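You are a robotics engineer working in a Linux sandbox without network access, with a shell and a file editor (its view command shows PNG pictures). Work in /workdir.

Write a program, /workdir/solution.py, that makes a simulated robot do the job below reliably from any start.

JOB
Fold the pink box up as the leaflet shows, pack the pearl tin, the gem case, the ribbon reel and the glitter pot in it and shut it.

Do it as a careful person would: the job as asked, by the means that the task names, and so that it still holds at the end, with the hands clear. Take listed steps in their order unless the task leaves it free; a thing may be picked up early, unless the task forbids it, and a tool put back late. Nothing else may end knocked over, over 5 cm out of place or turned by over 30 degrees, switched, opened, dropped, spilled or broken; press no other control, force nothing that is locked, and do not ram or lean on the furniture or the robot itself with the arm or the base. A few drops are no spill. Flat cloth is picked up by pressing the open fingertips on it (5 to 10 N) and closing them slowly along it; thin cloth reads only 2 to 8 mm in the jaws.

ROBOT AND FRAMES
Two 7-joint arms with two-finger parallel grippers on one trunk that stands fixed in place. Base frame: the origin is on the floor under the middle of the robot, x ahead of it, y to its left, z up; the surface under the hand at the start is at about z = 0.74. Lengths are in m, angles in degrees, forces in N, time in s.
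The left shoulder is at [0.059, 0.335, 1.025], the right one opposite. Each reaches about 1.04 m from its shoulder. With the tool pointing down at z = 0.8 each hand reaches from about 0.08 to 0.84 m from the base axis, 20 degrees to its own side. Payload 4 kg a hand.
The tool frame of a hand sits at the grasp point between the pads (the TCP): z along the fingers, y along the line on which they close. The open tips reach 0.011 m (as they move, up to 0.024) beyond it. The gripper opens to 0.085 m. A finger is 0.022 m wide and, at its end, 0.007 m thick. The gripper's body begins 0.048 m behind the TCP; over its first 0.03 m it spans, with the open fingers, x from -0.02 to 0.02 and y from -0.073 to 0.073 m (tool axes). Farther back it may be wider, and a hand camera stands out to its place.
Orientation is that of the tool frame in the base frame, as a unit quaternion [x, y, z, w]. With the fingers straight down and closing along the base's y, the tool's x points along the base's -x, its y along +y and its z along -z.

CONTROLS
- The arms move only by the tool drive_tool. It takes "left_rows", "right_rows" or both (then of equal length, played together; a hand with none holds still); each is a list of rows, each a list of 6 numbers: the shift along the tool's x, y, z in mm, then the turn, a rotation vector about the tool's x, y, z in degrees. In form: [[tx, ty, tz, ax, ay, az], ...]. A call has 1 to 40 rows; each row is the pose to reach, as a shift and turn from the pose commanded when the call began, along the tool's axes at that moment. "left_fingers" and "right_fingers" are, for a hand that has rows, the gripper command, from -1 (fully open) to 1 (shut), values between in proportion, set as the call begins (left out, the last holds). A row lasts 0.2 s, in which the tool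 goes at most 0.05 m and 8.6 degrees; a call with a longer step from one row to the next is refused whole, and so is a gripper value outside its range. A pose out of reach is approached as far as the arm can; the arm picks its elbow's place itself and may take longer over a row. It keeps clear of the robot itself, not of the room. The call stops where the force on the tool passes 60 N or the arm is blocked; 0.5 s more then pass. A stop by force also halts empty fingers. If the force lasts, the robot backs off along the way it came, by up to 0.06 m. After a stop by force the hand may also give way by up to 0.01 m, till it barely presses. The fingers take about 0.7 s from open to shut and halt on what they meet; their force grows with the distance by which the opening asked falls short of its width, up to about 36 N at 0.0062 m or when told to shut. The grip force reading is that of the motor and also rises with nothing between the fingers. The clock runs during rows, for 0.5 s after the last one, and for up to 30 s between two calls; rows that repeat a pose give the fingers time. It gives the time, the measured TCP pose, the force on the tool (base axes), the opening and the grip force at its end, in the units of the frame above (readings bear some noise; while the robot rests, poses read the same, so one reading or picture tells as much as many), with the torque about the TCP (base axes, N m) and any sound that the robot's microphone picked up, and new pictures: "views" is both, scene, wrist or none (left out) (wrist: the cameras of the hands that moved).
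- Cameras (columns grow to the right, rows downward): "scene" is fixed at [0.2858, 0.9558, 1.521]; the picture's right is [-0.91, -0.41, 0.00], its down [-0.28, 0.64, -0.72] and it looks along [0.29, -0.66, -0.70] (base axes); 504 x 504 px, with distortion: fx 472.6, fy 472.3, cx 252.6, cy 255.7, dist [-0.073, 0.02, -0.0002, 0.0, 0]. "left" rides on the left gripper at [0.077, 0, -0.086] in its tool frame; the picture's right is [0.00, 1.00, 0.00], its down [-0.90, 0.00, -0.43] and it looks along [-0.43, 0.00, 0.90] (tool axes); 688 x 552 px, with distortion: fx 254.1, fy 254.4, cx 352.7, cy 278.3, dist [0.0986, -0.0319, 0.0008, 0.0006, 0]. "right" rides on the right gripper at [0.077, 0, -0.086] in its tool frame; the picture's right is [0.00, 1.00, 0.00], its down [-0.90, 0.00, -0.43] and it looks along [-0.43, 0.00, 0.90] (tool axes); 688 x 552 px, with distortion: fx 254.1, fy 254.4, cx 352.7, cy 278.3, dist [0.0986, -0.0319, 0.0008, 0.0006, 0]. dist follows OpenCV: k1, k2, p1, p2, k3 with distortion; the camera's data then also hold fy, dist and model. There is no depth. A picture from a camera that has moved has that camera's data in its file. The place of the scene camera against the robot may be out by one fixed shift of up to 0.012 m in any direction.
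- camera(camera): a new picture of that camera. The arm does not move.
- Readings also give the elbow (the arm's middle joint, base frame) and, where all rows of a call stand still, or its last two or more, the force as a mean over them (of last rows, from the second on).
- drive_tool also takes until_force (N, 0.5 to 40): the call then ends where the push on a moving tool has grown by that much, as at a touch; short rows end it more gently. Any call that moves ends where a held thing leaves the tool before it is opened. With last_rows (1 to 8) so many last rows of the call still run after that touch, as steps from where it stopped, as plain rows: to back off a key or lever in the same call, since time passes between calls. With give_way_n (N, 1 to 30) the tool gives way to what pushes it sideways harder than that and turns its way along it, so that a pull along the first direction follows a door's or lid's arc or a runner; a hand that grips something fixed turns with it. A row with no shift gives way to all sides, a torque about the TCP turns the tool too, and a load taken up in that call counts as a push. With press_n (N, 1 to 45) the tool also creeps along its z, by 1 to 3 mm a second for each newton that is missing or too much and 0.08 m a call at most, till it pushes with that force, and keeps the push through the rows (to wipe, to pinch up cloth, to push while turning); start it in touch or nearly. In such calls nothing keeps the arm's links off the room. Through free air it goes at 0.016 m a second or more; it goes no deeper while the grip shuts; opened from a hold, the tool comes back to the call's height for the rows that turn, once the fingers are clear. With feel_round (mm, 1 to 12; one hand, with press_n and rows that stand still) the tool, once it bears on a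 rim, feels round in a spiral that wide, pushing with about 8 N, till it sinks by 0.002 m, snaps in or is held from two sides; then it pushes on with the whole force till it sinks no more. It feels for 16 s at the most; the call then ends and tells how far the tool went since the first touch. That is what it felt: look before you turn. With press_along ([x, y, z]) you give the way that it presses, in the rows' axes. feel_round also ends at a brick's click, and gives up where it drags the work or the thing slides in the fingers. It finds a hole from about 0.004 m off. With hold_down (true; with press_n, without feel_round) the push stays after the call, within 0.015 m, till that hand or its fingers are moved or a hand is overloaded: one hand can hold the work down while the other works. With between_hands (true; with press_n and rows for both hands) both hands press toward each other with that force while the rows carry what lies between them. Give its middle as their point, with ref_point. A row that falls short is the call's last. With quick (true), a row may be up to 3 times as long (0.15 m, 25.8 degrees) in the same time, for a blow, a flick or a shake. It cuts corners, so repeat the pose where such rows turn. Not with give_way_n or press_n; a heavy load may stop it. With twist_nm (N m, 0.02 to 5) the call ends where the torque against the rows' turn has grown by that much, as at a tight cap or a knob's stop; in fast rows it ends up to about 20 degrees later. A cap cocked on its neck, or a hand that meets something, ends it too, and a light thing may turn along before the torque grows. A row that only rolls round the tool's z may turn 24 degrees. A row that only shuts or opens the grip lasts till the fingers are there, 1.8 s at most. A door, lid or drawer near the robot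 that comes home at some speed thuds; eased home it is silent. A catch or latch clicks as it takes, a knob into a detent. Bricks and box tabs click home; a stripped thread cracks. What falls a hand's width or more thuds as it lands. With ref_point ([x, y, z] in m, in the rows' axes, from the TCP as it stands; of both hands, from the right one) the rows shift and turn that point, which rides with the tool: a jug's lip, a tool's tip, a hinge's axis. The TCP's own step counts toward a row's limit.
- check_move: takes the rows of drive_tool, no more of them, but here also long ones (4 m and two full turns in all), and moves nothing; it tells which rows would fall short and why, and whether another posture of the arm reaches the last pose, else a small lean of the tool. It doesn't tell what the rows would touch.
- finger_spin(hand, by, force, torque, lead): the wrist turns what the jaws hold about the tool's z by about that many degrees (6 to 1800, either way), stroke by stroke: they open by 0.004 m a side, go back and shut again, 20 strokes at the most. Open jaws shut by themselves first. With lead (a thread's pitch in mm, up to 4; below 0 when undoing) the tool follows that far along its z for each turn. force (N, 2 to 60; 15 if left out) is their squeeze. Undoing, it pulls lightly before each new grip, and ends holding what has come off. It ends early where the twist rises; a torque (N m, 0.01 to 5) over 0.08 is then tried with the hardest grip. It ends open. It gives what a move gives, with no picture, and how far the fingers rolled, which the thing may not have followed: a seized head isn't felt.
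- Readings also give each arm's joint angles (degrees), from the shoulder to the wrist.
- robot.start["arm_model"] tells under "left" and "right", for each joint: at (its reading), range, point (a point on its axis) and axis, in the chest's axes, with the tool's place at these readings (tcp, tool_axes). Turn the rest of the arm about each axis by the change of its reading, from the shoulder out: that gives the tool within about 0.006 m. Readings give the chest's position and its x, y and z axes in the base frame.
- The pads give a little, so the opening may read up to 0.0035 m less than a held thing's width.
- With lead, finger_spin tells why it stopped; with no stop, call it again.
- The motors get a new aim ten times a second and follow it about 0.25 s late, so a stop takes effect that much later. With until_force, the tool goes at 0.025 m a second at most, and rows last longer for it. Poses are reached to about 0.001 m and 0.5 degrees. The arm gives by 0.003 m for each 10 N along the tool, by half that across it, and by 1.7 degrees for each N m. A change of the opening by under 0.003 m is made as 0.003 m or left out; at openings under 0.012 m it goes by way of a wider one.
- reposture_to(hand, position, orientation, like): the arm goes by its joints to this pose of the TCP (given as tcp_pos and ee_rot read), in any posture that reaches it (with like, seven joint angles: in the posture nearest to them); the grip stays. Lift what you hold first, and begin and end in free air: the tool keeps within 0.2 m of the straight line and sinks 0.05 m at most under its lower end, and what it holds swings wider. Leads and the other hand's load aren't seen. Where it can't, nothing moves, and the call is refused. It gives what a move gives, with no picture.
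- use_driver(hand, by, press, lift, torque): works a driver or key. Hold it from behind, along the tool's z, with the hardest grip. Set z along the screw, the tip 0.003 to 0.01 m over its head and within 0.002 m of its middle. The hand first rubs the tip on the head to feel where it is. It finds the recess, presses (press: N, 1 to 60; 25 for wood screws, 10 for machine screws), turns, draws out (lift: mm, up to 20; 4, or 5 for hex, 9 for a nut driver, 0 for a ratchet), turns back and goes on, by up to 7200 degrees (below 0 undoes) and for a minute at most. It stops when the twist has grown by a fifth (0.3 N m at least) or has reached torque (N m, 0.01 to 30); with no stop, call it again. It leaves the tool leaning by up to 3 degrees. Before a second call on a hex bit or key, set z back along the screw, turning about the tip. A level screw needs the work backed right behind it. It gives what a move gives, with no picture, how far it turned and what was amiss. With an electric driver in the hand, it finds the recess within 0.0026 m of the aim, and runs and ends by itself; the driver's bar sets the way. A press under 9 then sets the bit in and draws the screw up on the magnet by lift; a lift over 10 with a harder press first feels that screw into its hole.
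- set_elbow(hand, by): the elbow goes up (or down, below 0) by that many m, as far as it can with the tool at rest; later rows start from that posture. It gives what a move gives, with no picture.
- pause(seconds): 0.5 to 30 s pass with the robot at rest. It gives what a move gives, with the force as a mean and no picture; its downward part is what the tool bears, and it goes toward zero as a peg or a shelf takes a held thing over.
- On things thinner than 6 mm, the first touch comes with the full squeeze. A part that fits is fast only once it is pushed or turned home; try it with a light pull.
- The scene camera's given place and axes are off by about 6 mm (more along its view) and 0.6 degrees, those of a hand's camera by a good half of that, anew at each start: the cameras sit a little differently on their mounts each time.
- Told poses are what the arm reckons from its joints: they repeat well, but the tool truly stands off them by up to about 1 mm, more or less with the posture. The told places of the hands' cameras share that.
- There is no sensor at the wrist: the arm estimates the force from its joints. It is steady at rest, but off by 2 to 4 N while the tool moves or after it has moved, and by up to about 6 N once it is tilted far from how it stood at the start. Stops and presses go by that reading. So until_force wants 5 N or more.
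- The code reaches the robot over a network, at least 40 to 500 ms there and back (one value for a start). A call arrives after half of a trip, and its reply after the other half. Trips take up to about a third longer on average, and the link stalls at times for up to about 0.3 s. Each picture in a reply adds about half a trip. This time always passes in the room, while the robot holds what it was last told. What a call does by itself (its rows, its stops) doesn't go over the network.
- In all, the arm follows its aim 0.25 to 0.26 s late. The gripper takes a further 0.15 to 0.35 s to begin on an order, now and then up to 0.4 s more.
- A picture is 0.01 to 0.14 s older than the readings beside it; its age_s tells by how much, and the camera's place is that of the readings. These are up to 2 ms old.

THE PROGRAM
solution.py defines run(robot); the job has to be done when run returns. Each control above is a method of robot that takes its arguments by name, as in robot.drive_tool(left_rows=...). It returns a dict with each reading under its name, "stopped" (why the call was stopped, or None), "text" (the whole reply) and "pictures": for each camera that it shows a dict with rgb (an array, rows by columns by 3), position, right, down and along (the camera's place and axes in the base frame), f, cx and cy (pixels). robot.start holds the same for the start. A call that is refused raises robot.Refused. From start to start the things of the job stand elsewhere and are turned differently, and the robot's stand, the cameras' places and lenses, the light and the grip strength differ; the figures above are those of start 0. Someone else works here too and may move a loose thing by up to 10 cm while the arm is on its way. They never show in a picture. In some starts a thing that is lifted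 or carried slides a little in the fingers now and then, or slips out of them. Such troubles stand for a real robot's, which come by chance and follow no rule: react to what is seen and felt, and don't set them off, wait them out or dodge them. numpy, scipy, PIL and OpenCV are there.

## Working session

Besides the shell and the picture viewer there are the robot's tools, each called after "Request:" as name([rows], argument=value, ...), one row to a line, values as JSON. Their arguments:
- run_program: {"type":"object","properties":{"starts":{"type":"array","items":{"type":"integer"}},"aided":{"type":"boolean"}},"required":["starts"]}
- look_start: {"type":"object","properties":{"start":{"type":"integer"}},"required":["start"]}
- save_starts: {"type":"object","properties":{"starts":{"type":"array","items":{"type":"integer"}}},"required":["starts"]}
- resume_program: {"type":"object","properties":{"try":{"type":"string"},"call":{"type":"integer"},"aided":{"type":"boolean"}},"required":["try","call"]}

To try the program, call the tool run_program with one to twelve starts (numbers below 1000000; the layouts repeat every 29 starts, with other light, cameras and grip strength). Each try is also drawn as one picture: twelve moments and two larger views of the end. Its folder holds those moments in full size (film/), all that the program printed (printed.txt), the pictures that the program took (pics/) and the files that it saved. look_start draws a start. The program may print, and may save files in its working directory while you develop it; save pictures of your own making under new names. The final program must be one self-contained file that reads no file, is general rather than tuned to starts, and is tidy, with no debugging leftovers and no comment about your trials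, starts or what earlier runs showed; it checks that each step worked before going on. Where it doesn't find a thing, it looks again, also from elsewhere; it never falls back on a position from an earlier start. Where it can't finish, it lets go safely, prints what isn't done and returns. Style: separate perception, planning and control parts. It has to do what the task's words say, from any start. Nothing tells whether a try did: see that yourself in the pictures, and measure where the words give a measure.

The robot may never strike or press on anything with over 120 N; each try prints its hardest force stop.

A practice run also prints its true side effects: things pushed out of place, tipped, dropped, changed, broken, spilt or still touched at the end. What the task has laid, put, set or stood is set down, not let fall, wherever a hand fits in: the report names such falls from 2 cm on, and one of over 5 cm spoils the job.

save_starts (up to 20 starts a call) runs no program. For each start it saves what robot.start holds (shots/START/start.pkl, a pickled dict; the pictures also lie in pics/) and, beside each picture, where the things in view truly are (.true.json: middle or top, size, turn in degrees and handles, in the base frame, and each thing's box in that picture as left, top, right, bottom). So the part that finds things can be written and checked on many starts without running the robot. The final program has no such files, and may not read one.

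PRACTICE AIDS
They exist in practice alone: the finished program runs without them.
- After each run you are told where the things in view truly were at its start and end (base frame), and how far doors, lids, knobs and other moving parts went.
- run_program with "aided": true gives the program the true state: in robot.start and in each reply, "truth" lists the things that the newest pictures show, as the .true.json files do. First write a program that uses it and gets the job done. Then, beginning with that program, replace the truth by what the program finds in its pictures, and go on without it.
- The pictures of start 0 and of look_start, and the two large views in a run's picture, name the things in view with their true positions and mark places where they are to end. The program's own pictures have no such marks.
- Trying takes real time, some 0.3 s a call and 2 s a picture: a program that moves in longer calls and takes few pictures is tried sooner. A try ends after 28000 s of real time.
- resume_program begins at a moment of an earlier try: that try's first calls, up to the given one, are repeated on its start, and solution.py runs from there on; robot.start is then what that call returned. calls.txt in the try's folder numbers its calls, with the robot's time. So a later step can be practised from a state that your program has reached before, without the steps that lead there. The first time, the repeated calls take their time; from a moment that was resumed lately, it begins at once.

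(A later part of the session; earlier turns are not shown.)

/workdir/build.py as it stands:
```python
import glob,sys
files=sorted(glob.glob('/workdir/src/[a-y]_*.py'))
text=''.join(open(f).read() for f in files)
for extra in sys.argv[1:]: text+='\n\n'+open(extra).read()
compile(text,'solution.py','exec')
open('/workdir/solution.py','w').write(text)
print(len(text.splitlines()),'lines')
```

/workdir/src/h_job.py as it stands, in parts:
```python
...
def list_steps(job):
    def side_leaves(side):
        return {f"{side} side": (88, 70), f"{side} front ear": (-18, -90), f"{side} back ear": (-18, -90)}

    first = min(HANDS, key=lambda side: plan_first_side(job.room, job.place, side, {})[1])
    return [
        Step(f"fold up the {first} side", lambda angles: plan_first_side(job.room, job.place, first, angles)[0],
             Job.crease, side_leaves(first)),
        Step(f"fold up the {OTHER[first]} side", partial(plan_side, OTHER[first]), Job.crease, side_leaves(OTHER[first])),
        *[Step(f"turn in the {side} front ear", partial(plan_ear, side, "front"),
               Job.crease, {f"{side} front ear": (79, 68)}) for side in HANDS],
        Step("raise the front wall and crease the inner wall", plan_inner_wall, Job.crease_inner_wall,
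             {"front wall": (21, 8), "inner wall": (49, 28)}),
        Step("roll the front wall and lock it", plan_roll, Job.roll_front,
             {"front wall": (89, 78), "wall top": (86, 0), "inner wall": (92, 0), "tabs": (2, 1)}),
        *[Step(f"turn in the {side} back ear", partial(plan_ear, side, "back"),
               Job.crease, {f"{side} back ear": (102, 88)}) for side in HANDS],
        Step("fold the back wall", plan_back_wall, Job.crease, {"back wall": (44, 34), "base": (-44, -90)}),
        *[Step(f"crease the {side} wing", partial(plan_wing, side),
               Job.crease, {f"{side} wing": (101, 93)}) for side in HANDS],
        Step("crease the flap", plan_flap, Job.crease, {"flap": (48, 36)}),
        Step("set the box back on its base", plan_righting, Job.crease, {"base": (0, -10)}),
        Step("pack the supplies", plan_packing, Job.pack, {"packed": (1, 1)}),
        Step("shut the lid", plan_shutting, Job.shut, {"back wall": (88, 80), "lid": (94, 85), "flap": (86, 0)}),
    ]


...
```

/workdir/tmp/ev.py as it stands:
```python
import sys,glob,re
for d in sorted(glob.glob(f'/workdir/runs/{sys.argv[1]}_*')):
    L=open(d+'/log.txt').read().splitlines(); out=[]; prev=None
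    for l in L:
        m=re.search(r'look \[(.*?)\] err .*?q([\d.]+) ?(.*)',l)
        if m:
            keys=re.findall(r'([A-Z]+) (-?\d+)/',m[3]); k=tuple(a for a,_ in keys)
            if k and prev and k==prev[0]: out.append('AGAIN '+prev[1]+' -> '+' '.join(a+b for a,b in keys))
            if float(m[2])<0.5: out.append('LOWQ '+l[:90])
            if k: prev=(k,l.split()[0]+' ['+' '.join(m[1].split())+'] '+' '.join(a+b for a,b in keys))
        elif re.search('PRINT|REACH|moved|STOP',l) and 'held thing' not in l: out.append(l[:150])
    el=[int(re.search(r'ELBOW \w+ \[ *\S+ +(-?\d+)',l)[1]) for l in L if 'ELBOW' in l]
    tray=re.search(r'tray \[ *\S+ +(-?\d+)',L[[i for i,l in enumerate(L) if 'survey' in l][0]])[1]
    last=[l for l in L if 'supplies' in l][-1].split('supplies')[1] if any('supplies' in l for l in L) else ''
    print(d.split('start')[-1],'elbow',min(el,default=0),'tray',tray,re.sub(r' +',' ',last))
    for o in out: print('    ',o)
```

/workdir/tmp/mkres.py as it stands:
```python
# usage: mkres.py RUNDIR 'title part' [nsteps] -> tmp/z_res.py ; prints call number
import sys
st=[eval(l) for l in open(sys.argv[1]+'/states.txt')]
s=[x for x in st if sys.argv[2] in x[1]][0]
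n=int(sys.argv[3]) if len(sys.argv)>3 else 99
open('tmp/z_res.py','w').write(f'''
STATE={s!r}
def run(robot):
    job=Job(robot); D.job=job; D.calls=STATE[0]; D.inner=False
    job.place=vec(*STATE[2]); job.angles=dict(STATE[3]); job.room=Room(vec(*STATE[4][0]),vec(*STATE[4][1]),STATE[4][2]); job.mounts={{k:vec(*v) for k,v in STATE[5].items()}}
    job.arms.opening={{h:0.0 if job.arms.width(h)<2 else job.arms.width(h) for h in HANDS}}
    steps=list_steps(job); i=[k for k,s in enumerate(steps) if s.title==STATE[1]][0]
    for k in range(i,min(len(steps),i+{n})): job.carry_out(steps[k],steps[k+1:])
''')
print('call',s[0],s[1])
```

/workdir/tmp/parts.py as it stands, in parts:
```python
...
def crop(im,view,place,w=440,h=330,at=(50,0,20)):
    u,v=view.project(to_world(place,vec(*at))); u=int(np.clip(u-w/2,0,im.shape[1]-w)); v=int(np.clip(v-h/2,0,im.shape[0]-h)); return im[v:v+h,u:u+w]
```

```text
truly, at the start (base frame, m): pink box middle [0.432, 0.195, 0.741], turned -120.0 degrees; pearl tin middle [0.27, -0.093, 0.754], turned 16.0 degrees; pink box inside top [0.434, 0.194, 0.743], turned -120.0 degrees; gem case middle [0.351, -0.07, 0.754], turned 16.0 degrees; ribbon reel middle [0.293, -0.174, 0.754], turned 16.0 degrees; glitter pot middle [0.374, -0.151, 0.754], turned 16.0 degrees; pink box back wall middle [0.516, 0.148, 0.741], turned to -0.0 degrees (shut 90.0, open 0.0); pink box left back ear middle [0.57, 0.244, 0.741], turned to 0.0 degrees (shut 90.0, open 0.0); pink box left side middle [0.487, 0.292, 0.741], turned to 0.0 degrees (shut 90.0, open 0.0); pink box lid middle [0.594, 0.103, 0.741], turned to 0.0 degrees (shut 90.0, open 0.0); pink box left lid wing middle [0.646, 0.189, 0.741], turned to 0.0 degrees (shut 90.0, open 0.0); pink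 box right back ear middle [0.461, 0.052, 0.741], turned to 0.0 degrees (shut 90.0, open 0.0); pink box right side middle [0.378, 0.099, 0.741], turned to 0.0 degrees (shut 90.0, open 0.0); pink box front wall middle [0.349, 0.242, 0.741], turned to -0.0 degrees (shut 90.0, open 0.0); pink box right lid wing middle [0.548, 0.015, 0.741], turned to 0.0 degrees (shut 90.0, open 0.0); pink box left front ear middle [0.402, 0.339, 0.741], turned to -0.0 degrees (shut 90.0, open 0.0)
truly, at the end (base frame, m): pink box left lid wing middle [0.404, 0.222, 0.771], turned to 101.1 degrees (shut 90.0, open 0.0); pink box right lid wing middle [0.405, 0.065, 0.77], turned to 100.1 degrees (shut 90.0, open 0.0); pink box left side middle [0.4, 0.23, 0.766], turned to 89.4 degrees (shut 90.0, open 0.0); pink box right side middle [0.401, 0.057, 0.766], turned to 89.4 degrees (shut 90.0, open 0.0); pink box lid middle [0.407, 0.144, 0.788], turned to 93.4 degrees (shut 90.0, open 0.0); pink box back wall middle [0.473, 0.144, 0.766], turned to 87.5 degrees (shut 90.0, open 0.0); pink box wall top middle [0.332, 0.143, 0.79], turned to 82.1 degrees (shut 90.0, open 0.0); pink box lid flap middle [0.34, 0.143, 0.768], turned to 86.3 degrees (shut 90.0, open 0.0); pink box inner wall middle [0.336, 0.143, 0.767], turned to 97.0 degrees (shut 90.0, open 0.0); pink box front wall middle [0.328, 0.143, 0.766], turned to 89.4 degrees (shut 90.0, open 0.0); supplies tray middle [0.322, -0.122, 0.745], turned 16.0 degrees; box leaflet middle [0.753, 0.525, 0.873], turned -90.0 degrees
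truly, parts that move: pink box back wall turns from 90 (shut) to 0 (open) degrees: -0 at the start, -0.8 to 91.3 on the way, 87.5 at the end; pink box left back ear turns from 90 (shut) to 0 (open) degrees: 0 at the start, -27.9 to 168.3 on the way, 89.9 at the end; pink box left side turns from 90 (shut) to 0 (open) degrees: 0 at the start, 0 to 146.6 on the way, 89.4 at the end; pink box lid turns from 90 (shut) to 0 (open) degrees: 0 at the start, -0.5 to 93.4 on the way, 93.4 at the end; pink box left lid wing turns from 90 (shut) to 0 (open) degrees: 0 at the start, 0 to 172 on the way, 101.1 at the end; pink box right back ear turns from 90 (shut) to 0 (open) degrees: 0 at the start, -27.9 to 170.1 on the way, 90 at the end; pink box right side turns from 90 (shut) to 0 (open) degrees: 0 at the start, 0 to 146.5 on the way, 89.4 at the end; pink box front wall turns from 90 (shut) to 0 (open) degrees: -0 at the start, -0.1 to 90.7 on the way, 89.4 at the end

start 194: the program ran to its end; ended at 1076 s after 452 calls; force stops 0; side effects: none; picture: runs/076_start194/film.png
truly, at the start (base frame, m): pink box middle [0.524, 0.235, 0.741], turned -136.0 degrees; pearl tin middle [0.47, -0.174, 0.754], turned 121.0 degrees; pink box inside top [0.525, 0.233, 0.743], turned -136.0 degrees; gem case middle [0.427, -0.102, 0.754], turned 121.0 degrees; ribbon reel middle [0.542, -0.131, 0.754], turned 121.0 degrees; glitter pot middle [0.499, -0.059, 0.754], turned 121.0 degrees; supplies tray middle [0.485, -0.116, 0.745], turned 121.0 degrees; pink box right side middle [0.444, 0.158, 0.741], turned to 0.0 degrees (shut 90.0, open 0.0); pink box right front ear middle [0.377, 0.228, 0.741], turned to -0.0 degrees (shut 90.0, open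 0.0); pink box front wall middle [0.458, 0.304, 0.741], turned to -0.0 degrees (shut 90.0, open 0.0); pink box wall top middle [0.439, 0.323, 0.741], turned to -0.0 degrees (shut 90.0, open 0.0); pink box right lid wing middle [0.583, 0.029, 0.741], turned to 0.0 degrees (shut 90.0, open 0.0); pink box right back ear middle [0.51, 0.089, 0.741], turned to 0.0 degrees (shut 90.0, open 0.0); pink box inner wall middle [0.42, 0.343, 0.741], turned to 0.0 degrees (shut 90.0, open 0.0); pink box back wall middle [0.59, 0.165, 0.741], turned to -0.0 degrees (shut 90.0, open 0.0); pink box left side middle [0.604, 0.311, 0.741], turned to 0.0 degrees (shut 90.0, open 0.0)
truly, at the end (base frame, m): pink box right lid wing middle [0.429, 0.083, 0.77], turned to 101.5 degrees (shut 90.0, open 0.0); pink box left lid wing middle [0.424, 0.239, 0.77], turned to 101.4 degrees (shut 90.0, open 0.0); pink box right side middle [0.425, 0.074, 0.766], turned to 89.5 degrees (shut 90.0, open 0.0); pink box left side middle [0.42, 0.248, 0.766], turned to 89.5 degrees (shut 90.0, open 0.0); pink box lid middle [0.429, 0.161, 0.788], turned to 93.7 degrees (shut 90.0, open 0.0); pink box back wall middle [0.495, 0.163, 0.766], turned to 87.7 degrees (shut 90.0, open 0.0); pink box wall top middle [0.354, 0.159, 0.79], turned to 86.3 degrees (shut 90.0, open 0.0); pink box lid flap middle [0.362, 0.159, 0.767], turned to 86.1 degrees (shut 90.0, open 0.0); pink box inner wall middle [0.358, 0.159, 0.766], turned to 92.9 degrees (shut 90.0, open 0.0); pink box front wall middle [0.35, 0.159, 0.766], turned to 89.4 degrees (shut 90.0, open 0.0); supplies tray middle [0.485, -0.116, 0.745], turned 121.0 degrees; box leaflet middle [0.78, 0.54, 0.873], turned -89.0 degrees
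truly, parts that move: pink box right side turns from 90 (shut) to 0 (open) degrees: 0 at the start, 0 to 145.1 on the way, 89.5 at the end; pink box right front ear turns from 90 (shut) to 0 (open) degrees: -0 at the start, -25.1 to 150 on the way, 89.6 at the end; pink box front wall turns from 90 (shut) to 0 (open) degrees: -0 at the start, -0 to 90.7 on the way, 89.4 at the end; pink box wall top turns from 90 (shut) to 0 (open) degrees: -0 at the start, -0.4 to 88.4 on the way, 86.3 at the end; pink box right lid wing turns from 90 (shut) to 0 (open) degrees: 0 at the start, 0 to 172 on the way, 101.5 at the end; pink box right back ear turns from 90 (shut) to 0 (open) degrees: 0 at the start, -25.1 to 172 on the way, 92.3 at the end; pink box inner wall turns from 90 (shut) to 0 (open) degrees: 0 at the start, -0.4 to 131 on the way, 92.9 at the end; pink box back wall turns from 90 (shut) to 0 (open) degrees: -0 at the start, -0.8 to 91.3 on the way, 87.7 at the end

start 197: the program ran to its end; ended at 1001 s after 482 calls; force stops 0; side effects: none; picture: runs/076_start197/film.png
truly, at the start (base frame, m): pink box middle [0.5, 0.104, 0.741], turned -110.0 degrees; pearl tin middle [0.37, -0.178, 0.754], turned 31.0 degrees; pink box inside top [0.502, 0.103, 0.743], turned -110.0 degrees; gem case middle [0.442, -0.136, 0.754], turned 31.0 degrees; ribbon reel middle [0.413, -0.251, 0.754], turned 31.0 degrees; glitter pot middle [0.485, -0.208, 0.754], turned 31.0 degrees; pink box left side middle [0.537, 0.208, 0.741], turned to 0.0 degrees (shut 90.0, open 0.0); pink box back wall middle [0.591, 0.072, 0.741], turned to -0.0 degrees (shut 90.0, open 0.0); pink box left back ear middle [0.627, 0.176, 0.741], turned to 0.0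 degrees (shut 90.0, open 0.0); pink box front wall middle [0.41, 0.136, 0.741], turned to -0.0 degrees (shut 90.0, open 0.0); pink box left front ear middle [0.446, 0.241, 0.741], turned to -0.0 degrees (shut 90.0, open 0.0); pink box wall top middle [0.384, 0.145, 0.741], turned to -0.0 degrees (shut 90.0, open 0.0); pink box right side middle [0.463, 0.0, 0.741], turned to 0.0 degrees (shut 90.0, open 0.0); pink box inner wall middle [0.359, 0.154, 0.741], turned to 0.0 degrees (shut 90.0, open 0.0); pink box right back ear middle [0.553, -0.032, 0.741], turned to 0.0 degrees (shut 90.0, open 0.0); pink box lid middle [0.676, 0.042, 0.741], turned to 0.0 degrees (shut 90.0, open 0.0)
truly, at the end (base frame, m): pink box left lid wing middle [0.412, 0.223, 0.77], turned to 100.8 degrees (shut 90.0, open 0.0); pink box right lid wing middle [0.41, 0.066, 0.77], turned to 100.7 degrees (shut 90.0, open 0.0); pink box left side middle [0.408, 0.231, 0.766], turned to 89.4 degrees (shut 90.0, open 0.0); pink box right side middle [0.406, 0.058, 0.766], turned to 89.4 degrees (shut 90.0, open 0.0); pink box lid middle [0.414, 0.144, 0.788], turned to 93.4 degrees (shut 90.0, open 0.0); pink box back wall middle [0.479, 0.144, 0.766], turned to 87.6 degrees (shut 90.0, open 0.0); pink box wall top middle [0.338, 0.145, 0.79], turned to 83.8 degrees (shut 90.0, open 0.0); pink box inner wall middle [0.342, 0.145, 0.767], turned to 95.3 degrees (shut 90.0, open 0.0); pink box front wall middle [0.335, 0.145, 0.766], turned to 89.4 degrees (shut 90.0, open 0.0); supplies tray middle [0.428, -0.193, 0.745], turned 31.0 degrees; box leaflet middle [0.697, 0.599, 0.873], turned -70.0 degrees
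truly, parts that move: pink box left side turns from 90 (shut) to 0 (open) degrees: 0 at the start, 0 to 146.6 on the way, 89.4 at the end; pink box back wall turns from 90 (shut) to 0 (open) degrees: -0 at the start, -0.8 to 91.3 on the way, 87.6 at the end; pink box left back ear turns from 90 (shut) to 0 (open) degrees: 0 at the start, -27.9 to 167.5 on the way, 91.5 at the end; pink box front wall turns from 90 (shut) to 0 (open) degrees: -0 at the start, -0.1 to 90.6 on the way, 89.4 at the end; pink box left front ear turns from 90 (shut) to 0 (open) degrees: -0 at the start, -27.9 to 145.8 on the way, 89.6 at the end; pink box wall top turns from 90 (shut) to 0 (open) degrees: -0 at the start, -0 to 84.3 on the way, 83.8 at the end; pink box right side turns from 90 (shut) to 0 (open) degrees: 0 at the start, 0 to 146.6 on the way, 89.4 at the end; pink box inner wall turns from 90 (shut) to 0 (open) degrees: 0 at the start, 0 to 127.4 on the way, 95.3 at the end
crease the left wing: the card's edge keeps slipping off the fingers
shut the lid: the box has been moved
```

```bash
cd /workdir; python3 tmp/ev.py 076; for s in 185 197; do tail -2 runs/076_start$s/log.txt; done; grep -h -E "BASE|FW" runs/076_*/log.txt | sed 's#/999##g; s/.*err *//' | tr '\n' ';'; python3 - <<'E'
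from PIL import Image
import glob
o=Image.new('RGB',(4*330,3*300))
for i,d in enumerate(sorted(glob.glob('/workdir/runs/076_*'))):
    f=sorted(glob.glob(d+'/pics/*_left.png'))[-1]
    o.paste(Image.open(f).crop((230,60,560,360)),(330*(i%4),300*(i//4)))
o.save('/workdir/tmp/a.png')
E
```

```text
174 elbow 0 tray -120  pea[27 32] gem[ 25 -38] rib[-29 31] gli[-31 -39]
178 elbow 0 tray -130  pea[28 33] gem[ 27 -38] rib[-29 33] gli[-33 -37]
179 elbow 0 tray -68  pea[26 33] gem[ 26 -38] rib[-29 32] gli[-29 -38]
     658s PRINT pearl tin: something is in the fingers' way
180 elbow -411 tray -158  pea[27 31] gem[ 26 -39] rib[-29 30] gli[-29 -38]
181 elbow -479 tray -168  pea[29 32] gem[ 29 -36] rib[-30 31] gli[-32 -37]
     607s PRINT crease the right wing: the card's edge keeps slipping off the fingers
     AGAIN 615s [392 54 6] RW3 -> RW100
185 elbow -412 tray -192  pea[29 32] gem[ 27 -37] rib[-28 33] gli[-31 -37]
186 elbow -411 tray -159  pea[33 33] gem[ 28 -39] rib[-26 31] gli[-27 -38]
     724s PRINT gem case: the right fingers stand at 0 mm and do not hold what they should
187 elbow -451 tray -192  pea[29 30] gem[ 25 -38] rib[-29 31] gli[-31 -38]
191 elbow 0 tray -124  pea[27 31] gem[ 26 -37] rib[-30 30] gli[-29 -40]
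193 elbow -412 tray -124  pea[27 32] gem[ 26 -36] rib[-26 32] gli[-29 -37]
194 elbow -418 tray -118  pea[28 32] gem[ 28 -37] rib[-30 31] gli[-31 -37]
197 elbow -420 tray -197  pea[27 32] gem[ 26 -38] rib[-28 32] gli[-31 -38]
     AGAIN 448s [461 120 0] RBE-60 -> RBE102
     584s PRINT crease the left wing: the card's edge keeps slipping off the fingers
     AGAIN 593s [466 123 -1] LW6 -> LW100
     912s 56 glance moved True [-405.9 -142.8    1.6]
     912s PRINT shut the lid: the box has been moved
     AGAIN 925s [407 142 -2] BW44 LID0 FLAP46 -> BW89 LID93 FLAP86
825s 51 look [414 151  -2] err  q0.61  
898s 53 look [414 152  -1] err  q0.83 BW 88/999 LID 93/999 FLAP 86/999 
925s 57 look [407 142  -2] err  q0.64 BW 44/999 LID 0/999 FLAP 46/999 
1001s 59 look [406 143  -1] err  q0.80 BW 89/999 LID 93/999 FLAP 86/999 
q0.79 FW 32 IW 49 clicks 0;q0.72 FW 90 WT 86 IW 92 clicks 2;q0.74 BW 45 BASE -45 ;q0.63 BASE -1 ;q0.81 FW 32 IW 49 clicks 0;q0.70 FW 90 WT 86 IW 92 clicks 2;q0.72 BW 46 BASE -45 ;q0.64 BASE -1 ;q0.79 FW 30 IW 49 clicks 0;q0.74 FW 90 WT 86 IW 92 clicks 2;q0.75 BW 44 BASE -44 ;q0.62 BASE -0 ;q0.75 FW 34 IW 49 clicks 0;q0.69 FW 90 WT 86 IW 92 clicks 2;q0.69 BW 46 BASE -46 ;q0.63 BASE -2 ;q0.76 FW 31 IW 49 clicks 0;q0.70 FW 89 WT 86 IW 92 clicks 2;q0.74 BW 45 BASE -45 ;q0.60 BASE -0 ;q0.80 FW 32 IW 49 clicks 0;q0.71 FW 91 WT 86 IW 92 clicks 2;q0.74 BW 45 BASE -44 ;q0.63 BASE -1 ;q0.71 FW 32 IW 49 clicks 0;q0.67 FW 91 WT 86 IW 92 clicks 2;q0.72 BW 45 BASE -45 ;q0.55 BASE -1 ;q0.82 FW 33 IW 49 clicks 0;q0.72 FW 90 WT 86 IW 92 clicks 2;q0.73 BW 45 BASE -45 ;q0.66 BASE -1 ;q0.80 FW 34 IW 49 clicks 0;q0.70 FW 91 WT 86 IW 92 clicks 2;q0.74 BW 45 BASE -45 ;q0.64 BASE -1 ;q0.79 FW 31 IW 49 clicks 0;q0.74 FW 90 WT 86 IW 92 clicks 2;q0.74 BW 45 BASE -44 ;q0.62 BASE -1 ;q0.81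 FW 32 IW 49 clicks 0;q0.70 FW 90 WT 86 IW 92 clicks 2;q0.73 BW 46 BASE -45 ;q0.62 BASE -2 ;q0.78 FW 32 IW 49 clicks 0;q0.70 FW 90 WT 86 IW 92 clicks 2;q0.70 BW 46 BASE -46 ;q0.62 BASE -1 ;
```

View /workdir/tmp/a.png

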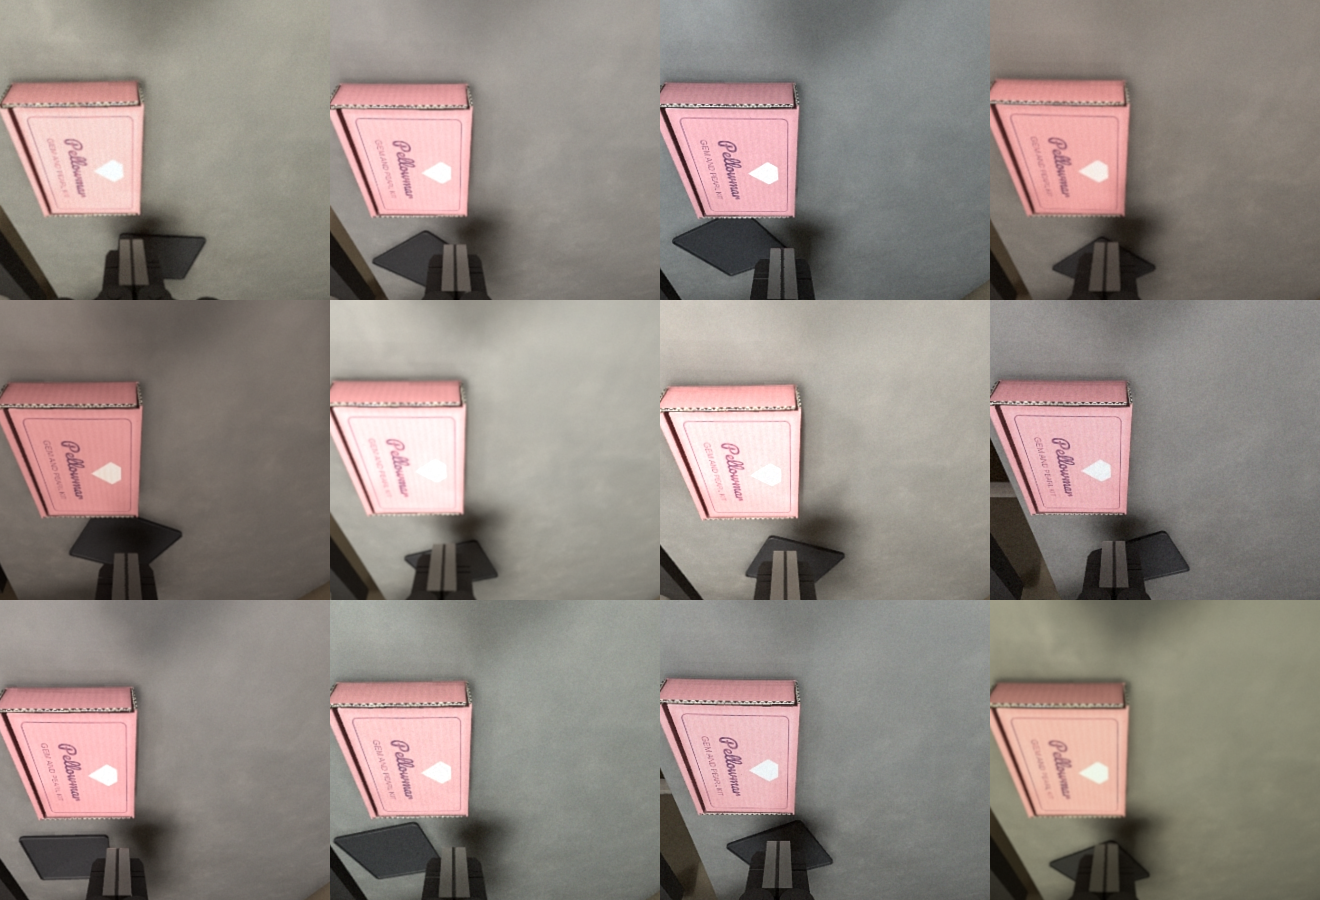

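```bash
cd /workdir; sed -i 's/{"front wall": (21, 8), "inner wall": (49, 28)}/{"front wall": (32, 12), "inner wall": (49, 28)}/' src/h_job.py; python3 tmp/mkres.py runs/076_start181 'right wing' 1; sed -i "s/^TRACE=.*/TRACE={'wing':7}/" tmp/z_trace.py; python3 build.py tmp/z_check.py tmp/z_trace.py tmp/z_res.py; grep -E "look|PRINT" runs/076_start181/log.txt | sed -n 9,20p | cut -c1-100;  grep -E "look|PRINT" runs/076_start197/log.txt | sed -n 8,22p | cut -c1-100; N=$(python3 tmp/mkres.py runs/076_start181 'right wing' 1 | cut -d' ' -f2); sed -n "$N,+32p" runs/076_start181/calls.txt | tr '\n' ';'
```

```text
call 269 crease the right wing
1828 lines
408s 18 look [463  97   3] err  q0.68 LBE 105/999 
446s 20 look [464  96   3] err  q0.66 RBE 97/999 
509s 22 look [467  97   2] err  q0.74 BW 45/999 BASE -45/999 
540s 24 look [391  54   6] err  q0.73  
572s 26 look [391  54   6] err  q0.71 LW 99/999 
607s PRINT crease the right wing: the card's edge keeps slipping off the fingers
615s 28 look [392  54   6] err  q0.70 RW 3/999 
650s 30 look [393  54   6] err  q0.65 RW 100/999 
686s 32 look [393  54   6] err  q0.65 FLAP 44/999 
725s 34 look [394  55   6] err  q0.60 BASE -0/999 
842s 53 look [394  55   6] err  q0.63  
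917s 55 look [393  56   8] err  q0.82 BW 88/999 LID 94/999 FLAP 86/999 
371s 16 look [459 119   0] err  q0.70 FW 90/999 WT 86/999 IW 92/999 clicks 2
411s 18 look [460 121   1] err  q0.68 LBE 96/999 
448s 20 look [461 120   0] err  q0.68 RBE -60/999 
485s 22 look [462 121   0] err  q0.68 RBE 102/999 
547s 24 look [464 123  -1] err  q0.70 BW 46/999 BASE -46/999 
584s PRINT crease the left wing: the card's edge keeps slipping off the fingers
593s 26 look [466 123  -1] err  q0.71 LW 6/999 
629s 28 look [466 123   0] err  q0.71 LW 100/999 
659s 30 look [404 140  -2] err  q0.68  
693s 32 look [405 141  -2] err  q0.64 RW 100/999 
731s 34 look [406 141  -2] err  q0.64 FLAP 49/999 
770s 36 look [406 142  -2] err  q0.62 BASE -1/999 
900s 55 look [406 143  -2] err  q0.59  
912s PRINT shut the lid: the box has been moved
925s 57 look [407 142  -2] err  q0.64 BW 44/999 LID 0/999 FLAP 46/999 
269 572.7 s camera;270 578.8 s drive_tool;271 578.9 s camera;272 579.0 s camera;273 581.0 s drive_tool;274 582.4 s drive_tool;275 584.5 s drive_tool;276 586.6 s drive_tool;277 590.2 s drive_tool;278 591.3 s drive_tool;279 592.2 s drive_tool;280 594.4 s drive_tool;281 597.9 s drive_tool;282 598.9 s drive_tool;283 599.8 s drive_tool;284 602.0 s drive_tool;285 605.9 s drive_tool;286 606.8 s drive_tool;287 607.7 s drive_tool;288 609.2 s drive_tool;289 610.1 s drive_tool;290 611.1 s drive_tool;291 612.9 s drive_tool;292 614.8 s drive_tool;293 614.8 s camera;294 614.9 s camera;295 620.4 s drive_tool;296 620.5 s camera;297 620.6 s camera;298 622.6 s drive_tool;299 624.0 s drive_tool;300 626.1 s drive_tool;301 628.2 s drive_tool;
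```

```bash
cd /workdir; ls; wc -l src/*.py solution.py; cat build.py; ls runs | tail -5; cat tmp/z_trace.py; cat tmp/z_res.py | head -50
```

```text
__pycache__
arm.py
bak
build.py
cam.py
lib.py
model.py
ops.py
ops2.py
ops3.py
ops4.py
pics
runs
shots
solution.py
src
start0
summ.py
t1.py
tmp
   208 src/a_geo.py
   122 src/b_view.py
   263 src/c_find.py
    91 src/d_track.py
   321 src/e_moves.py
   215 src/f_place.py
   220 src/g_arms.py
   278 src/h_job.py
  1828 solution.py
  3546 total
import glob,sys
files=sorted(glob.glob('/workdir/src/[a-y]_*.py'))
text=''.join(open(f).read() for f in files)
for extra in sys.argv[1:]: text+='\n\n'+open(extra).read()
compile(text,'solution.py','exec')
open('/workdir/solution.py','w').write(text)
print(len(text.splitlines()),'lines')
076_start187
076_start191
076_start193
076_start194
076_start197
_perform=Job.perform
D.tracing=False; D.k=0
def note(self,label):
    self.arms.call('camera',camera='scene'); tp,tA=true_state(D.T)
    log('  ',label,'box',np.round(to_local(self.place,vec(*tp[:2],0))[:2],1),round(tp[2]-self.place[2],1),' '.join(f"{SH[n]} {tA.get(n,999):.0f}" for n in WATCH),*[np.round(self.arms.force(h)@turn(Z,self.place[2])).astype(int) for h in HANDS],*[np.round(to_local(self.place,self.arms.pose(h)[0])).astype(int) for h in HANDS])
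def perform(self,moves):
    t=False
    for m in moves:
        n=len(next(iter(m.paths.values()),[]))
        if D.tracing and m.control=='drive' and n>CHUNK:
            for i in range(0,n,CHUNK):
                t=_perform(self,[Move('drive',{h:p[i:i+CHUNK] for h,p in m.paths.items()},m.options)]); note(self,f'via{i}')
            continue
        t=_perform(self,[m])
        if D.tracing: note(self,m.control+' '+'+'.join(m.paths))
    return t
Job.perform=perform
_carry2=Job.carry_out
def carry_out(self,step,later):
    global CHUNK
    k=[v for t,v in TRACE.items() if t in step.title]
    D.tracing=bool(k); CHUNK=k[0] if k else 99
    _carry2(self,step,later)
Job.carry_out=carry_out
WATCH=['back wall','lid','flap','left wing','right wing']
TRACE={'wing':7}

STATE=(269, 'crease the right wing', [391.39916104601645, 53.87196977685512, 5.990768897429134], {'tabs': 2.0, 'right side': 88.40377061952555, 'right front ear': 75.0, 'right back ear': 97.0, 'left side': 87.61565183402017, 'left front ear': 77.5, 'left back ear': 105.0, 'front wall': 89.40348897847323, 'inner wall': 92.0, 'wall top': 86.0, 'back wall': 44.693240073557355, 'base': -44.708639847175355, 'left wing': 99.38038172683959}, ([472.4, -168.4, -19.5], [504.88, 374.08, -10.400000000000006], 196.0), {'scene': [-0.2636859711984631, 7.290649982964446, 13.805321473639832, 0.05639962504678662, 0.21674532409413624, 0.045901629835806236], 'left': [-0.9725778787880551, -3.373340729596642, 0.6980111453734094, 0.018452135288533324, 0.0024380457783251676, -0.4506989005238411], 'right': [-2.661872342487455, 2.32200348900319, -2.696450273827091, 0.15380988145530533, -0.06098449193685368, 0.11141226733999358]})
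def run(robot):
    job=Job(robot); D.job=job; D.calls=STATE[0]; D.inner=False
    job.place=vec(*STATE[2]); job.angles=dict(STATE[3]); job.room=Room(vec(*STATE[4][0]),vec(*STATE[4][1]),STATE[4][2]); job.mounts={k:vec(*v) for k,v in STATE[5].items()}
    job.arms.opening={h:0.0 if job.arms.width(h)<2 else job.arms.width(h) for h in HANDS}
    steps=list_steps(job); i=[k for k,s in enumerate(steps) if s.title==STATE[1]][0]
    for k in range(i,min(len(steps),i+1)): job.carry_out(steps[k],steps[k+1:])
```

```bash
cd /workdir; cat src/a_geo.py src/b_view.py
```

```text
"""Fold a pink mailer box from its flat blank, pack four craft supplies into it and shut it.

Lengths are in mm, angles in degrees. The world frame is the robot's base frame with z counted
from the table top. A "place" is (x, y, heading) on the table. The box frame has its origin under
the middle of the box's base, X toward the lid and Y to the left. A hand's "pose" is the point
between its fingertips with the tool's axes.
"""
import re
from collections import namedtuple
from contextlib import suppress
from functools import partial

import cv2
import numpy as np
from scipy import sparse
from scipy.optimize import least_squares
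from scipy.sparse.csgraph import dijkstra
from scipy.spatial.transform import Rotation

# ==================================================================================== geometry

TABLE = np.array([0.0, 0.0, 740.0])
X, Y, Z = np.eye(3)
HANDS = ("left", "right")
OTHER = {"left": "right", "right": "left"}
SIGN = {"left": 1, "right": -1}
WORLD = np.zeros(3)


class Trouble(Exception):
    """A step did not go as planned."""


def sind(angle):
    return np.sin(np.radians(angle))


def cosd(angle):
    return np.cos(np.radians(angle))


def wrap(angle):
    return (angle + 180) % 360 - 180


def vec(*values):
    return np.array(values, float)


def unit(v):
    return v / np.maximum(np.linalg.norm(v, axis=-1, keepdims=True), 1e-9)


def dot(a, b):
    return np.sum(a * b, axis=-1)


def bearing(v):
    return np.degrees(np.arctan2(v[..., 1], v[..., 0]))


def toward(azimuth):
    return vec(cosd(azimuth), sind(azimuth), 0)


def turn(axis, angle):
    return cv2.Rodrigues(np.radians(angle) * np.asarray(axis, float))[0]


def angle_between(a, b):
    return np.degrees(np.arccos(np.clip((np.sum(a * b) - 1) / 2, -1, 1)))


def ramp(value, low, high):
    """-1 at `low`, +1 at `high`, linear in between."""
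    return np.clip(2 * (value - low) / (high - low) - 1, -1, 1)


def tool(camera, lean=0, lean_to=0):
    """Tool axes: fingers down, camera toward one azimuth, the body leaning toward another."""
    upright = np.column_stack([toward(camera), toward(camera - 90), -Z])
    return turn(toward(lean_to + 90), lean) @ upright


def to_world(place, points):
    """Points (n, 3) of a placed thing in the world; places (m, 3) give (m, n, 3)."""
    place, points = np.asarray(place, float), np.asarray(points, float)
    x, y, heading = np.moveaxis(place if place.ndim == 1 else place[:, None], -1, 0)
    c, s = cosd(heading), sind(heading)
    px, py, pz = np.moveaxis(points, -1, 0)
    return np.stack(np.broadcast_arrays(x + c * px - s * py, y + s * px + c * py, pz), -1)


def to_local(place, points):
    return (np.asarray(points, float) - [place[0], place[1], 0]) @ turn(Z, place[2])


def outline_points(outline, spacing):
    """Points along a polygon, with its inward normal there."""
    outline = np.asarray(outline, float)
    sense = np.sign(cv2.contourArea(outline.astype(np.float32), oriented=True))
    points, inward = [], []
    for a, b in zip(outline, np.roll(outline, -1, 0)):
        count = round(np.linalg.norm(b - a) / spacing)
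        points += [a + (b - a) * (i + 0.5) / count for i in range(count)]
        inward += [sense * unit(vec(a[1] - b[1], b[0] - a[0]))] * count
    return np.array(points), np.array(inward)


def half_planes(outline, count=10):
    """Rows (a, b, c) with a x + b y + c >= 0 inside the outline's convex hull."""
    hull = cv2.convexHull(np.float32(outline))[:, 0].astype(float)
    inward = unit((np.roll(hull, -1, 0) - hull) @ [[0, 1], [-1, 0]])
    return np.resize(np.c_[inward, -dot(inward, hull)], (count, 3))


def at_height(points, z):
    points = np.asarray(points, float)
    return np.concatenate([points, np.full(points.shape[:-1] + (1,), float(z))], -1)


def lattice(*axes):
    return np.stack(np.meshgrid(*axes, indexing="ij"), -1).reshape(-1, len(axes)).astype(float)


# ------------------------------------------------------------------------------ the things

CARD = 3.0
Panel = namedtuple("Panel", "parent hinge axis outline")


def blank_panels():
    """The panels of the flat blank in the box frame; a positive angle folds a panel up.

    The base counts as hinged to the table along its back edge: a negative angle tips its front up.
    """
    def across(half):
        return np.array(half + [(x, -y) for x, y in half[::-1]], float)

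    panels = {
        "base": Panel("table", 71.5 * X, -Y, across([(-71.5, 86.5), (71.5, 86.5)])),
        "front wall": Panel("base", -71.5 * X, Y, across([(-119.6, 87.3), (-71.5, 87.3)])),
        "wall top": Panel("front wall", -119.6 * X, Y, across([(-126.2, 84), (-119.6, 84)])),
        "inner wall": Panel("wall top", -126.2 * X, Y, across(
            [(-171.5, 29.5), (-174.3, 31.5), (-174.3, 63.5), (-171.5, 65.5), (-171.5, 81), (-126.2, 84)])),
        "back wall": Panel("base", 71.5 * X, -Y, across([(71.5, 87.3), (119.5, 87.3)])),
        "lid": Panel("back wall", 119.5 * X, -Y, across([(119.5, 83), (252.7, 83)])),
        "flap": Panel("lid", 252.7 * X, -Y, across([(252.7, 77), (292, 65)])),
    }
    side = [(-68.2, 86.5), (68.2, 86.5), (68.2, 135), (-68.2, 135)]
    front_ear = [(-68.2, 89.3), (-68.2, 133.3), (-106.5, 133.3), (-126.5, 123.5), (-126.5, 89.3)]
    back_ear = [(68.2, 89.3), (122.3, 89.3), (122.3, 123.5), (104, 133.3), (68.2, 133.3)]
    wing = [(126, 82), (245.5, 82), (231, 122), (170, 122), (150, 112), (139, 104), (132, 97), (127.5, 89)]
    for name, s in SIGN.items():
        flip = vec(1, s)
        panels[f"{name} side"] = Panel("base", s * 86.5 * Y, s * X, flip * side)
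        panels[f"{name} front ear"] = Panel(f"{name} side", -68.2 * X, Y, flip * front_ear)
        panels[f"{name} back ear"] = Panel(f"{name} side", 68.2 * X, -Y, flip * back_ear)
        panels[f"{name} wing"] = Panel("lid", s * 82 * Y, s * X, flip * wing)
    return panels


PANELS = blank_panels()
FRONT = ("front wall", "wall top", "inner wall")
STOPS = {"base": 0, "front wall": 92, "back wall": 91, "lid": 96}


def panel_frames(angles):
    """For each panel, the rotation and shift that take its flat mid-plane to its folded place."""
    frames = {}
    for name, panel in PANELS.items():
        axes, shift = frames.get(panel.parent, (np.eye(3), Z * CARD / 2))
        fold = turn(panel.axis, angles.get(name, 0))
        frames[name] = (axes @ fold, axes @ (panel.hinge - fold @ panel.hinge) + shift)
    return frames


def on_panel(angles, name, flat_point):
    """Where a point of the flat blank is when folded, with its panel's axes."""
    axes, shift = panel_frames(angles)[name]
    return axes @ vec(*flat_point) + shift, axes


def box_points(angles, spacing):
    """Points along the edges of all panels."""
    return np.vstack([at_height(np.vstack([PANELS[name].outline, outline_points(PANELS[name].outline, spacing)[0]]), 0)
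                      @ axes.T + shift for name, (axes, shift) in panel_frames(angles).items()])


# Size, the size of the label, the red and blue tints of the top, and the spot in the box.
Supply = namedtuple("Supply", "length width label tint slot")
SUPPLY_HEIGHT = 20.0
SUPPLIES = {
    "pearl tin": Supply(50, 50, 44, (0.04, -0.06), (29, 32)),
    "gem case": Supply(56, 40, 35, (0.17, 0.27), (27, -37)),
    "ribbon reel": Supply(50, 50, 50, (-0.11, -0.02), (-29, 32)),
    "glitter pot": Supply(42, 42, 35, (0.09, -0.35), (-31, -37)),
}
TRAY_HALF, TRAY_RIM, TRAY_FLOOR = 90.0, 10.0, 4.0

# The leaflet's easel: origin at the sheet's lower right corner, x to the back, y along the sheet.
EASEL_WIDTH, EASEL_DEPTH = 430.0, 200.0
EASEL_TOP = vec(153, 0, 265)


def fingertip_reach(opening):
    """How far the fingertips stand out beyond the TCP."""
    return np.sqrt(57.15 ** 2 - (opening / 2 - 5.7) ** 2) - 32.9


# ================================================================================== perception

class View:
    """An undistorted picture with its camera's place in the world."""

    def __init__(self, camera, picture, opening=None, mount=None, blockers=np.zeros((0, 4))):
        self.camera, self.blockers = camera, blockers
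        self.lens = np.array([[picture["f"], 0, picture["cx"]],
                              [0, picture.get("fy", picture["f"]), picture["cy"]], [0, 0, 1]])
        self.told = (np.array([picture[key] for key in ("right", "down", "along")], float),
                     1000 * np.asarray(picture["position"], float) - TABLE)
        self.remount(np.zeros(6) if mount is None else mount)
        raw = np.asarray(picture["rgb"])[..., :3]
        rows, columns = raw.shape[:2]
        u, v = cv2.initUndistortRectifyMap(self.lens, np.asarray(picture.get("dist", np.zeros(5)), float),
                                           None, self.lens, (columns, rows), cv2.CV_32FC1)
        self.rgb = cv2.remap(raw, u, v, cv2.INTER_CUBIC).astype(np.float32)
        self.open = (u > 2) & (u < columns - 3) & (v > 2) & (v < rows - 3)
        self.open[[0, -1]] = self.open[:, [0, -1]] = False
        if opening is not None:
            across, down = np.abs(u - picture["cx"]), v - picture["cy"]
            above_fingers = down < 22 + 0.2 * opening + np.clip(0.6 * (across - 25 - 1.3 * opening), 0, 110)
            self.open &= above_fingers | ((across < opening) & (down < 170))
        self.open = self.open.astype(np.float32)
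        self.table = self.table_colour()
        self.rosiness = 2.5 * self.rgb[..., 0] - 1.5 * self.rgb[..., 1]

    def table_colour(self):
        """The median of the greyest colours seen over the table."""
        points = at_height(lattice(np.arange(330, 800, 12), np.arange(-450, 550, 12)), 0)
        colours = self.sample(self.rgb, self.project(points)[None])[0][self.shows(points)]
        colours = colours[(colours[:, 0] < 240) & (colours[:, 1] > 55)]
        if len(colours) < 20:
            return vec(145, 140, 138)
        redness = colours[:, 0] / colours[:, 1]
        return np.median(colours[redness <= np.median(redness)], 0)

    def remount(self, mount):
        """Correct the told place by a shift and a turn along the camera's own axes."""
        axes, position = self.told
        self.position = position + mount[:3] @ axes
        self.axes = cv2.Rodrigues(np.radians(mount[3:]))[0].T @ axes

    def project(self, points):
        seen = (points - self.position) @ (self.lens @ self.axes).T
        return seen[..., :2] / np.maximum(seen[..., 2:], 1e-3)

    @staticmethod
    def sample(image, pixels):
        """Interpolated values of an image at pixels (rows, columns, 2); 0 outside it."""
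        return cv2.remap(image, np.clip(pixels, -9, 9999).astype(np.float32), None, cv2.INTER_LINEAR)

    def shows(self, points):
        """Which points lie in the picture, behind neither the own fingers nor a blocker (x, y, z, radius)."""
        rays, to_blockers = points - self.position, self.blockers[:, :3] - self.position
        along = np.clip(rays @ to_blockers.T / dot(rays, rays)[:, None], 0, 1)
        clear = np.linalg.norm(along[..., None] * rays[:, None] - to_blockers, axis=2) > self.blockers[:, 3]
        return clear.all(1) & (self.sample(self.open, self.project(points)[None])[0] > 0.99)

    def edge_drops(self, pixels, outward, offsets):
        """How much rosiness falls across each edge point, at each offset along its outward normal."""
        along = outward @ [[0, 1], [-1, 0]]
        centres = pixels[:, None] + offsets[:, None] * outward[:, None]
        return sum(sign * self.sample(self.rosiness, centres + (side * along - sign * outward)[:, None])
                   for sign in (1, -1) for side in (-2, 0, 2)) / 3

    def tint(self):
        """Brightness and the red and blue tints of each pixel, all relative to the table."""
        red, green, blue = np.moveaxis((cv2.GaussianBlur(self.rgb, (0, 0), 1) + 8) / np.float32(self.table + 8), -1, 0)
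        return green, np.log(red / green), np.log(blue / green)

    def evidence(self, kind):
        """A map from -1 (surely not) to 1 (surely) of a kind of surface; 0 where nothing is seen."""
        light, red, blue = self.tint()
        pink = np.minimum(ramp(red, 0.06, 0.2), ramp(self.rgb[..., 0] / self.table[0], 0.55, 0.85))
        if kind == "card":
            value = np.maximum(pink, ramp(self.rgb[..., 0], 242, 254))
        elif kind == "any card":
            value = np.maximum(np.minimum(ramp(red, 0.06, 0.2), ramp(blue, -0.12, -0.04)), ramp(self.rgb[..., 0], 242, 254))
        elif kind == "pink":
            value = pink
        elif kind == "purple":
            value = np.minimum(ramp(blue - 0.6 * red, 0.05, 0.15), ramp(red, 0.02, 0.08))
        elif kind == "dark side":
            value = ramp(np.log(light) - cv2.GaussianBlur(np.log(light), (0, 0), 7), 0.12, -0.12)
        else:
            value = ramp(light, 0.7, 0.5)
        return (value * self.open).astype(np.float32)


def match(clues, xs, ys, headings):
    """The best of a lattice of places, with its mean evidence.

    A clue is a view, its evidence map, points of the thing and the weight of each point.
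    """
    shifts = at_height(lattice(xs, ys), 0)
    score = np.zeros((len(headings), len(shifts)), np.float32)
    for view, evidence, points, weights in clues:
        camera = view.lens @ view.axes
        rows, columns = evidence.shape
        moved = ((shifts - view.position) @ camera.T).astype(np.float32).T[:, :, None]
        for i, heading in enumerate(headings):
            u, v, depth = moved + (camera @ turn(Z, heading) @ points.T).astype(np.float32)[:, None]
            depth = np.maximum(depth, 1)
            u, v = np.clip(u / depth + 0.5, 0, columns - 1), np.clip(v / depth + 0.5, 0, rows - 1)
            score[i] += evidence.ravel()[v.astype(np.int32) * columns + u.astype(np.int32)] @ weights.astype(np.float32)
    i, j = np.unravel_index(np.argmax(score), score.shape)
    return vec(*shifts[j, :2], headings[i]), score[i, j] / max(sum(np.abs(clue[3]).sum() for clue in clues), 1e-9)


def search(clues, centre, spans, step, turn_step, rounds=3):
    """Coarse-to-fine search for the place that fits the clues best."""
    def around(middle, span, spacing):
        return middle + spacing * np.arange(-np.ceil(span / spacing), np.ceil(span / spacing) + 1)

    steps = vec(step, step, turn_step)
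    for _ in range(rounds):
        centre, score = match(clues, *map(around, centre, spans, steps))
        spans, steps = 1.5 * steps * (np.asarray(spans) > 0), steps / 2.5
    return vec(centre[0], centre[1], wrap(centre[2])), score
```

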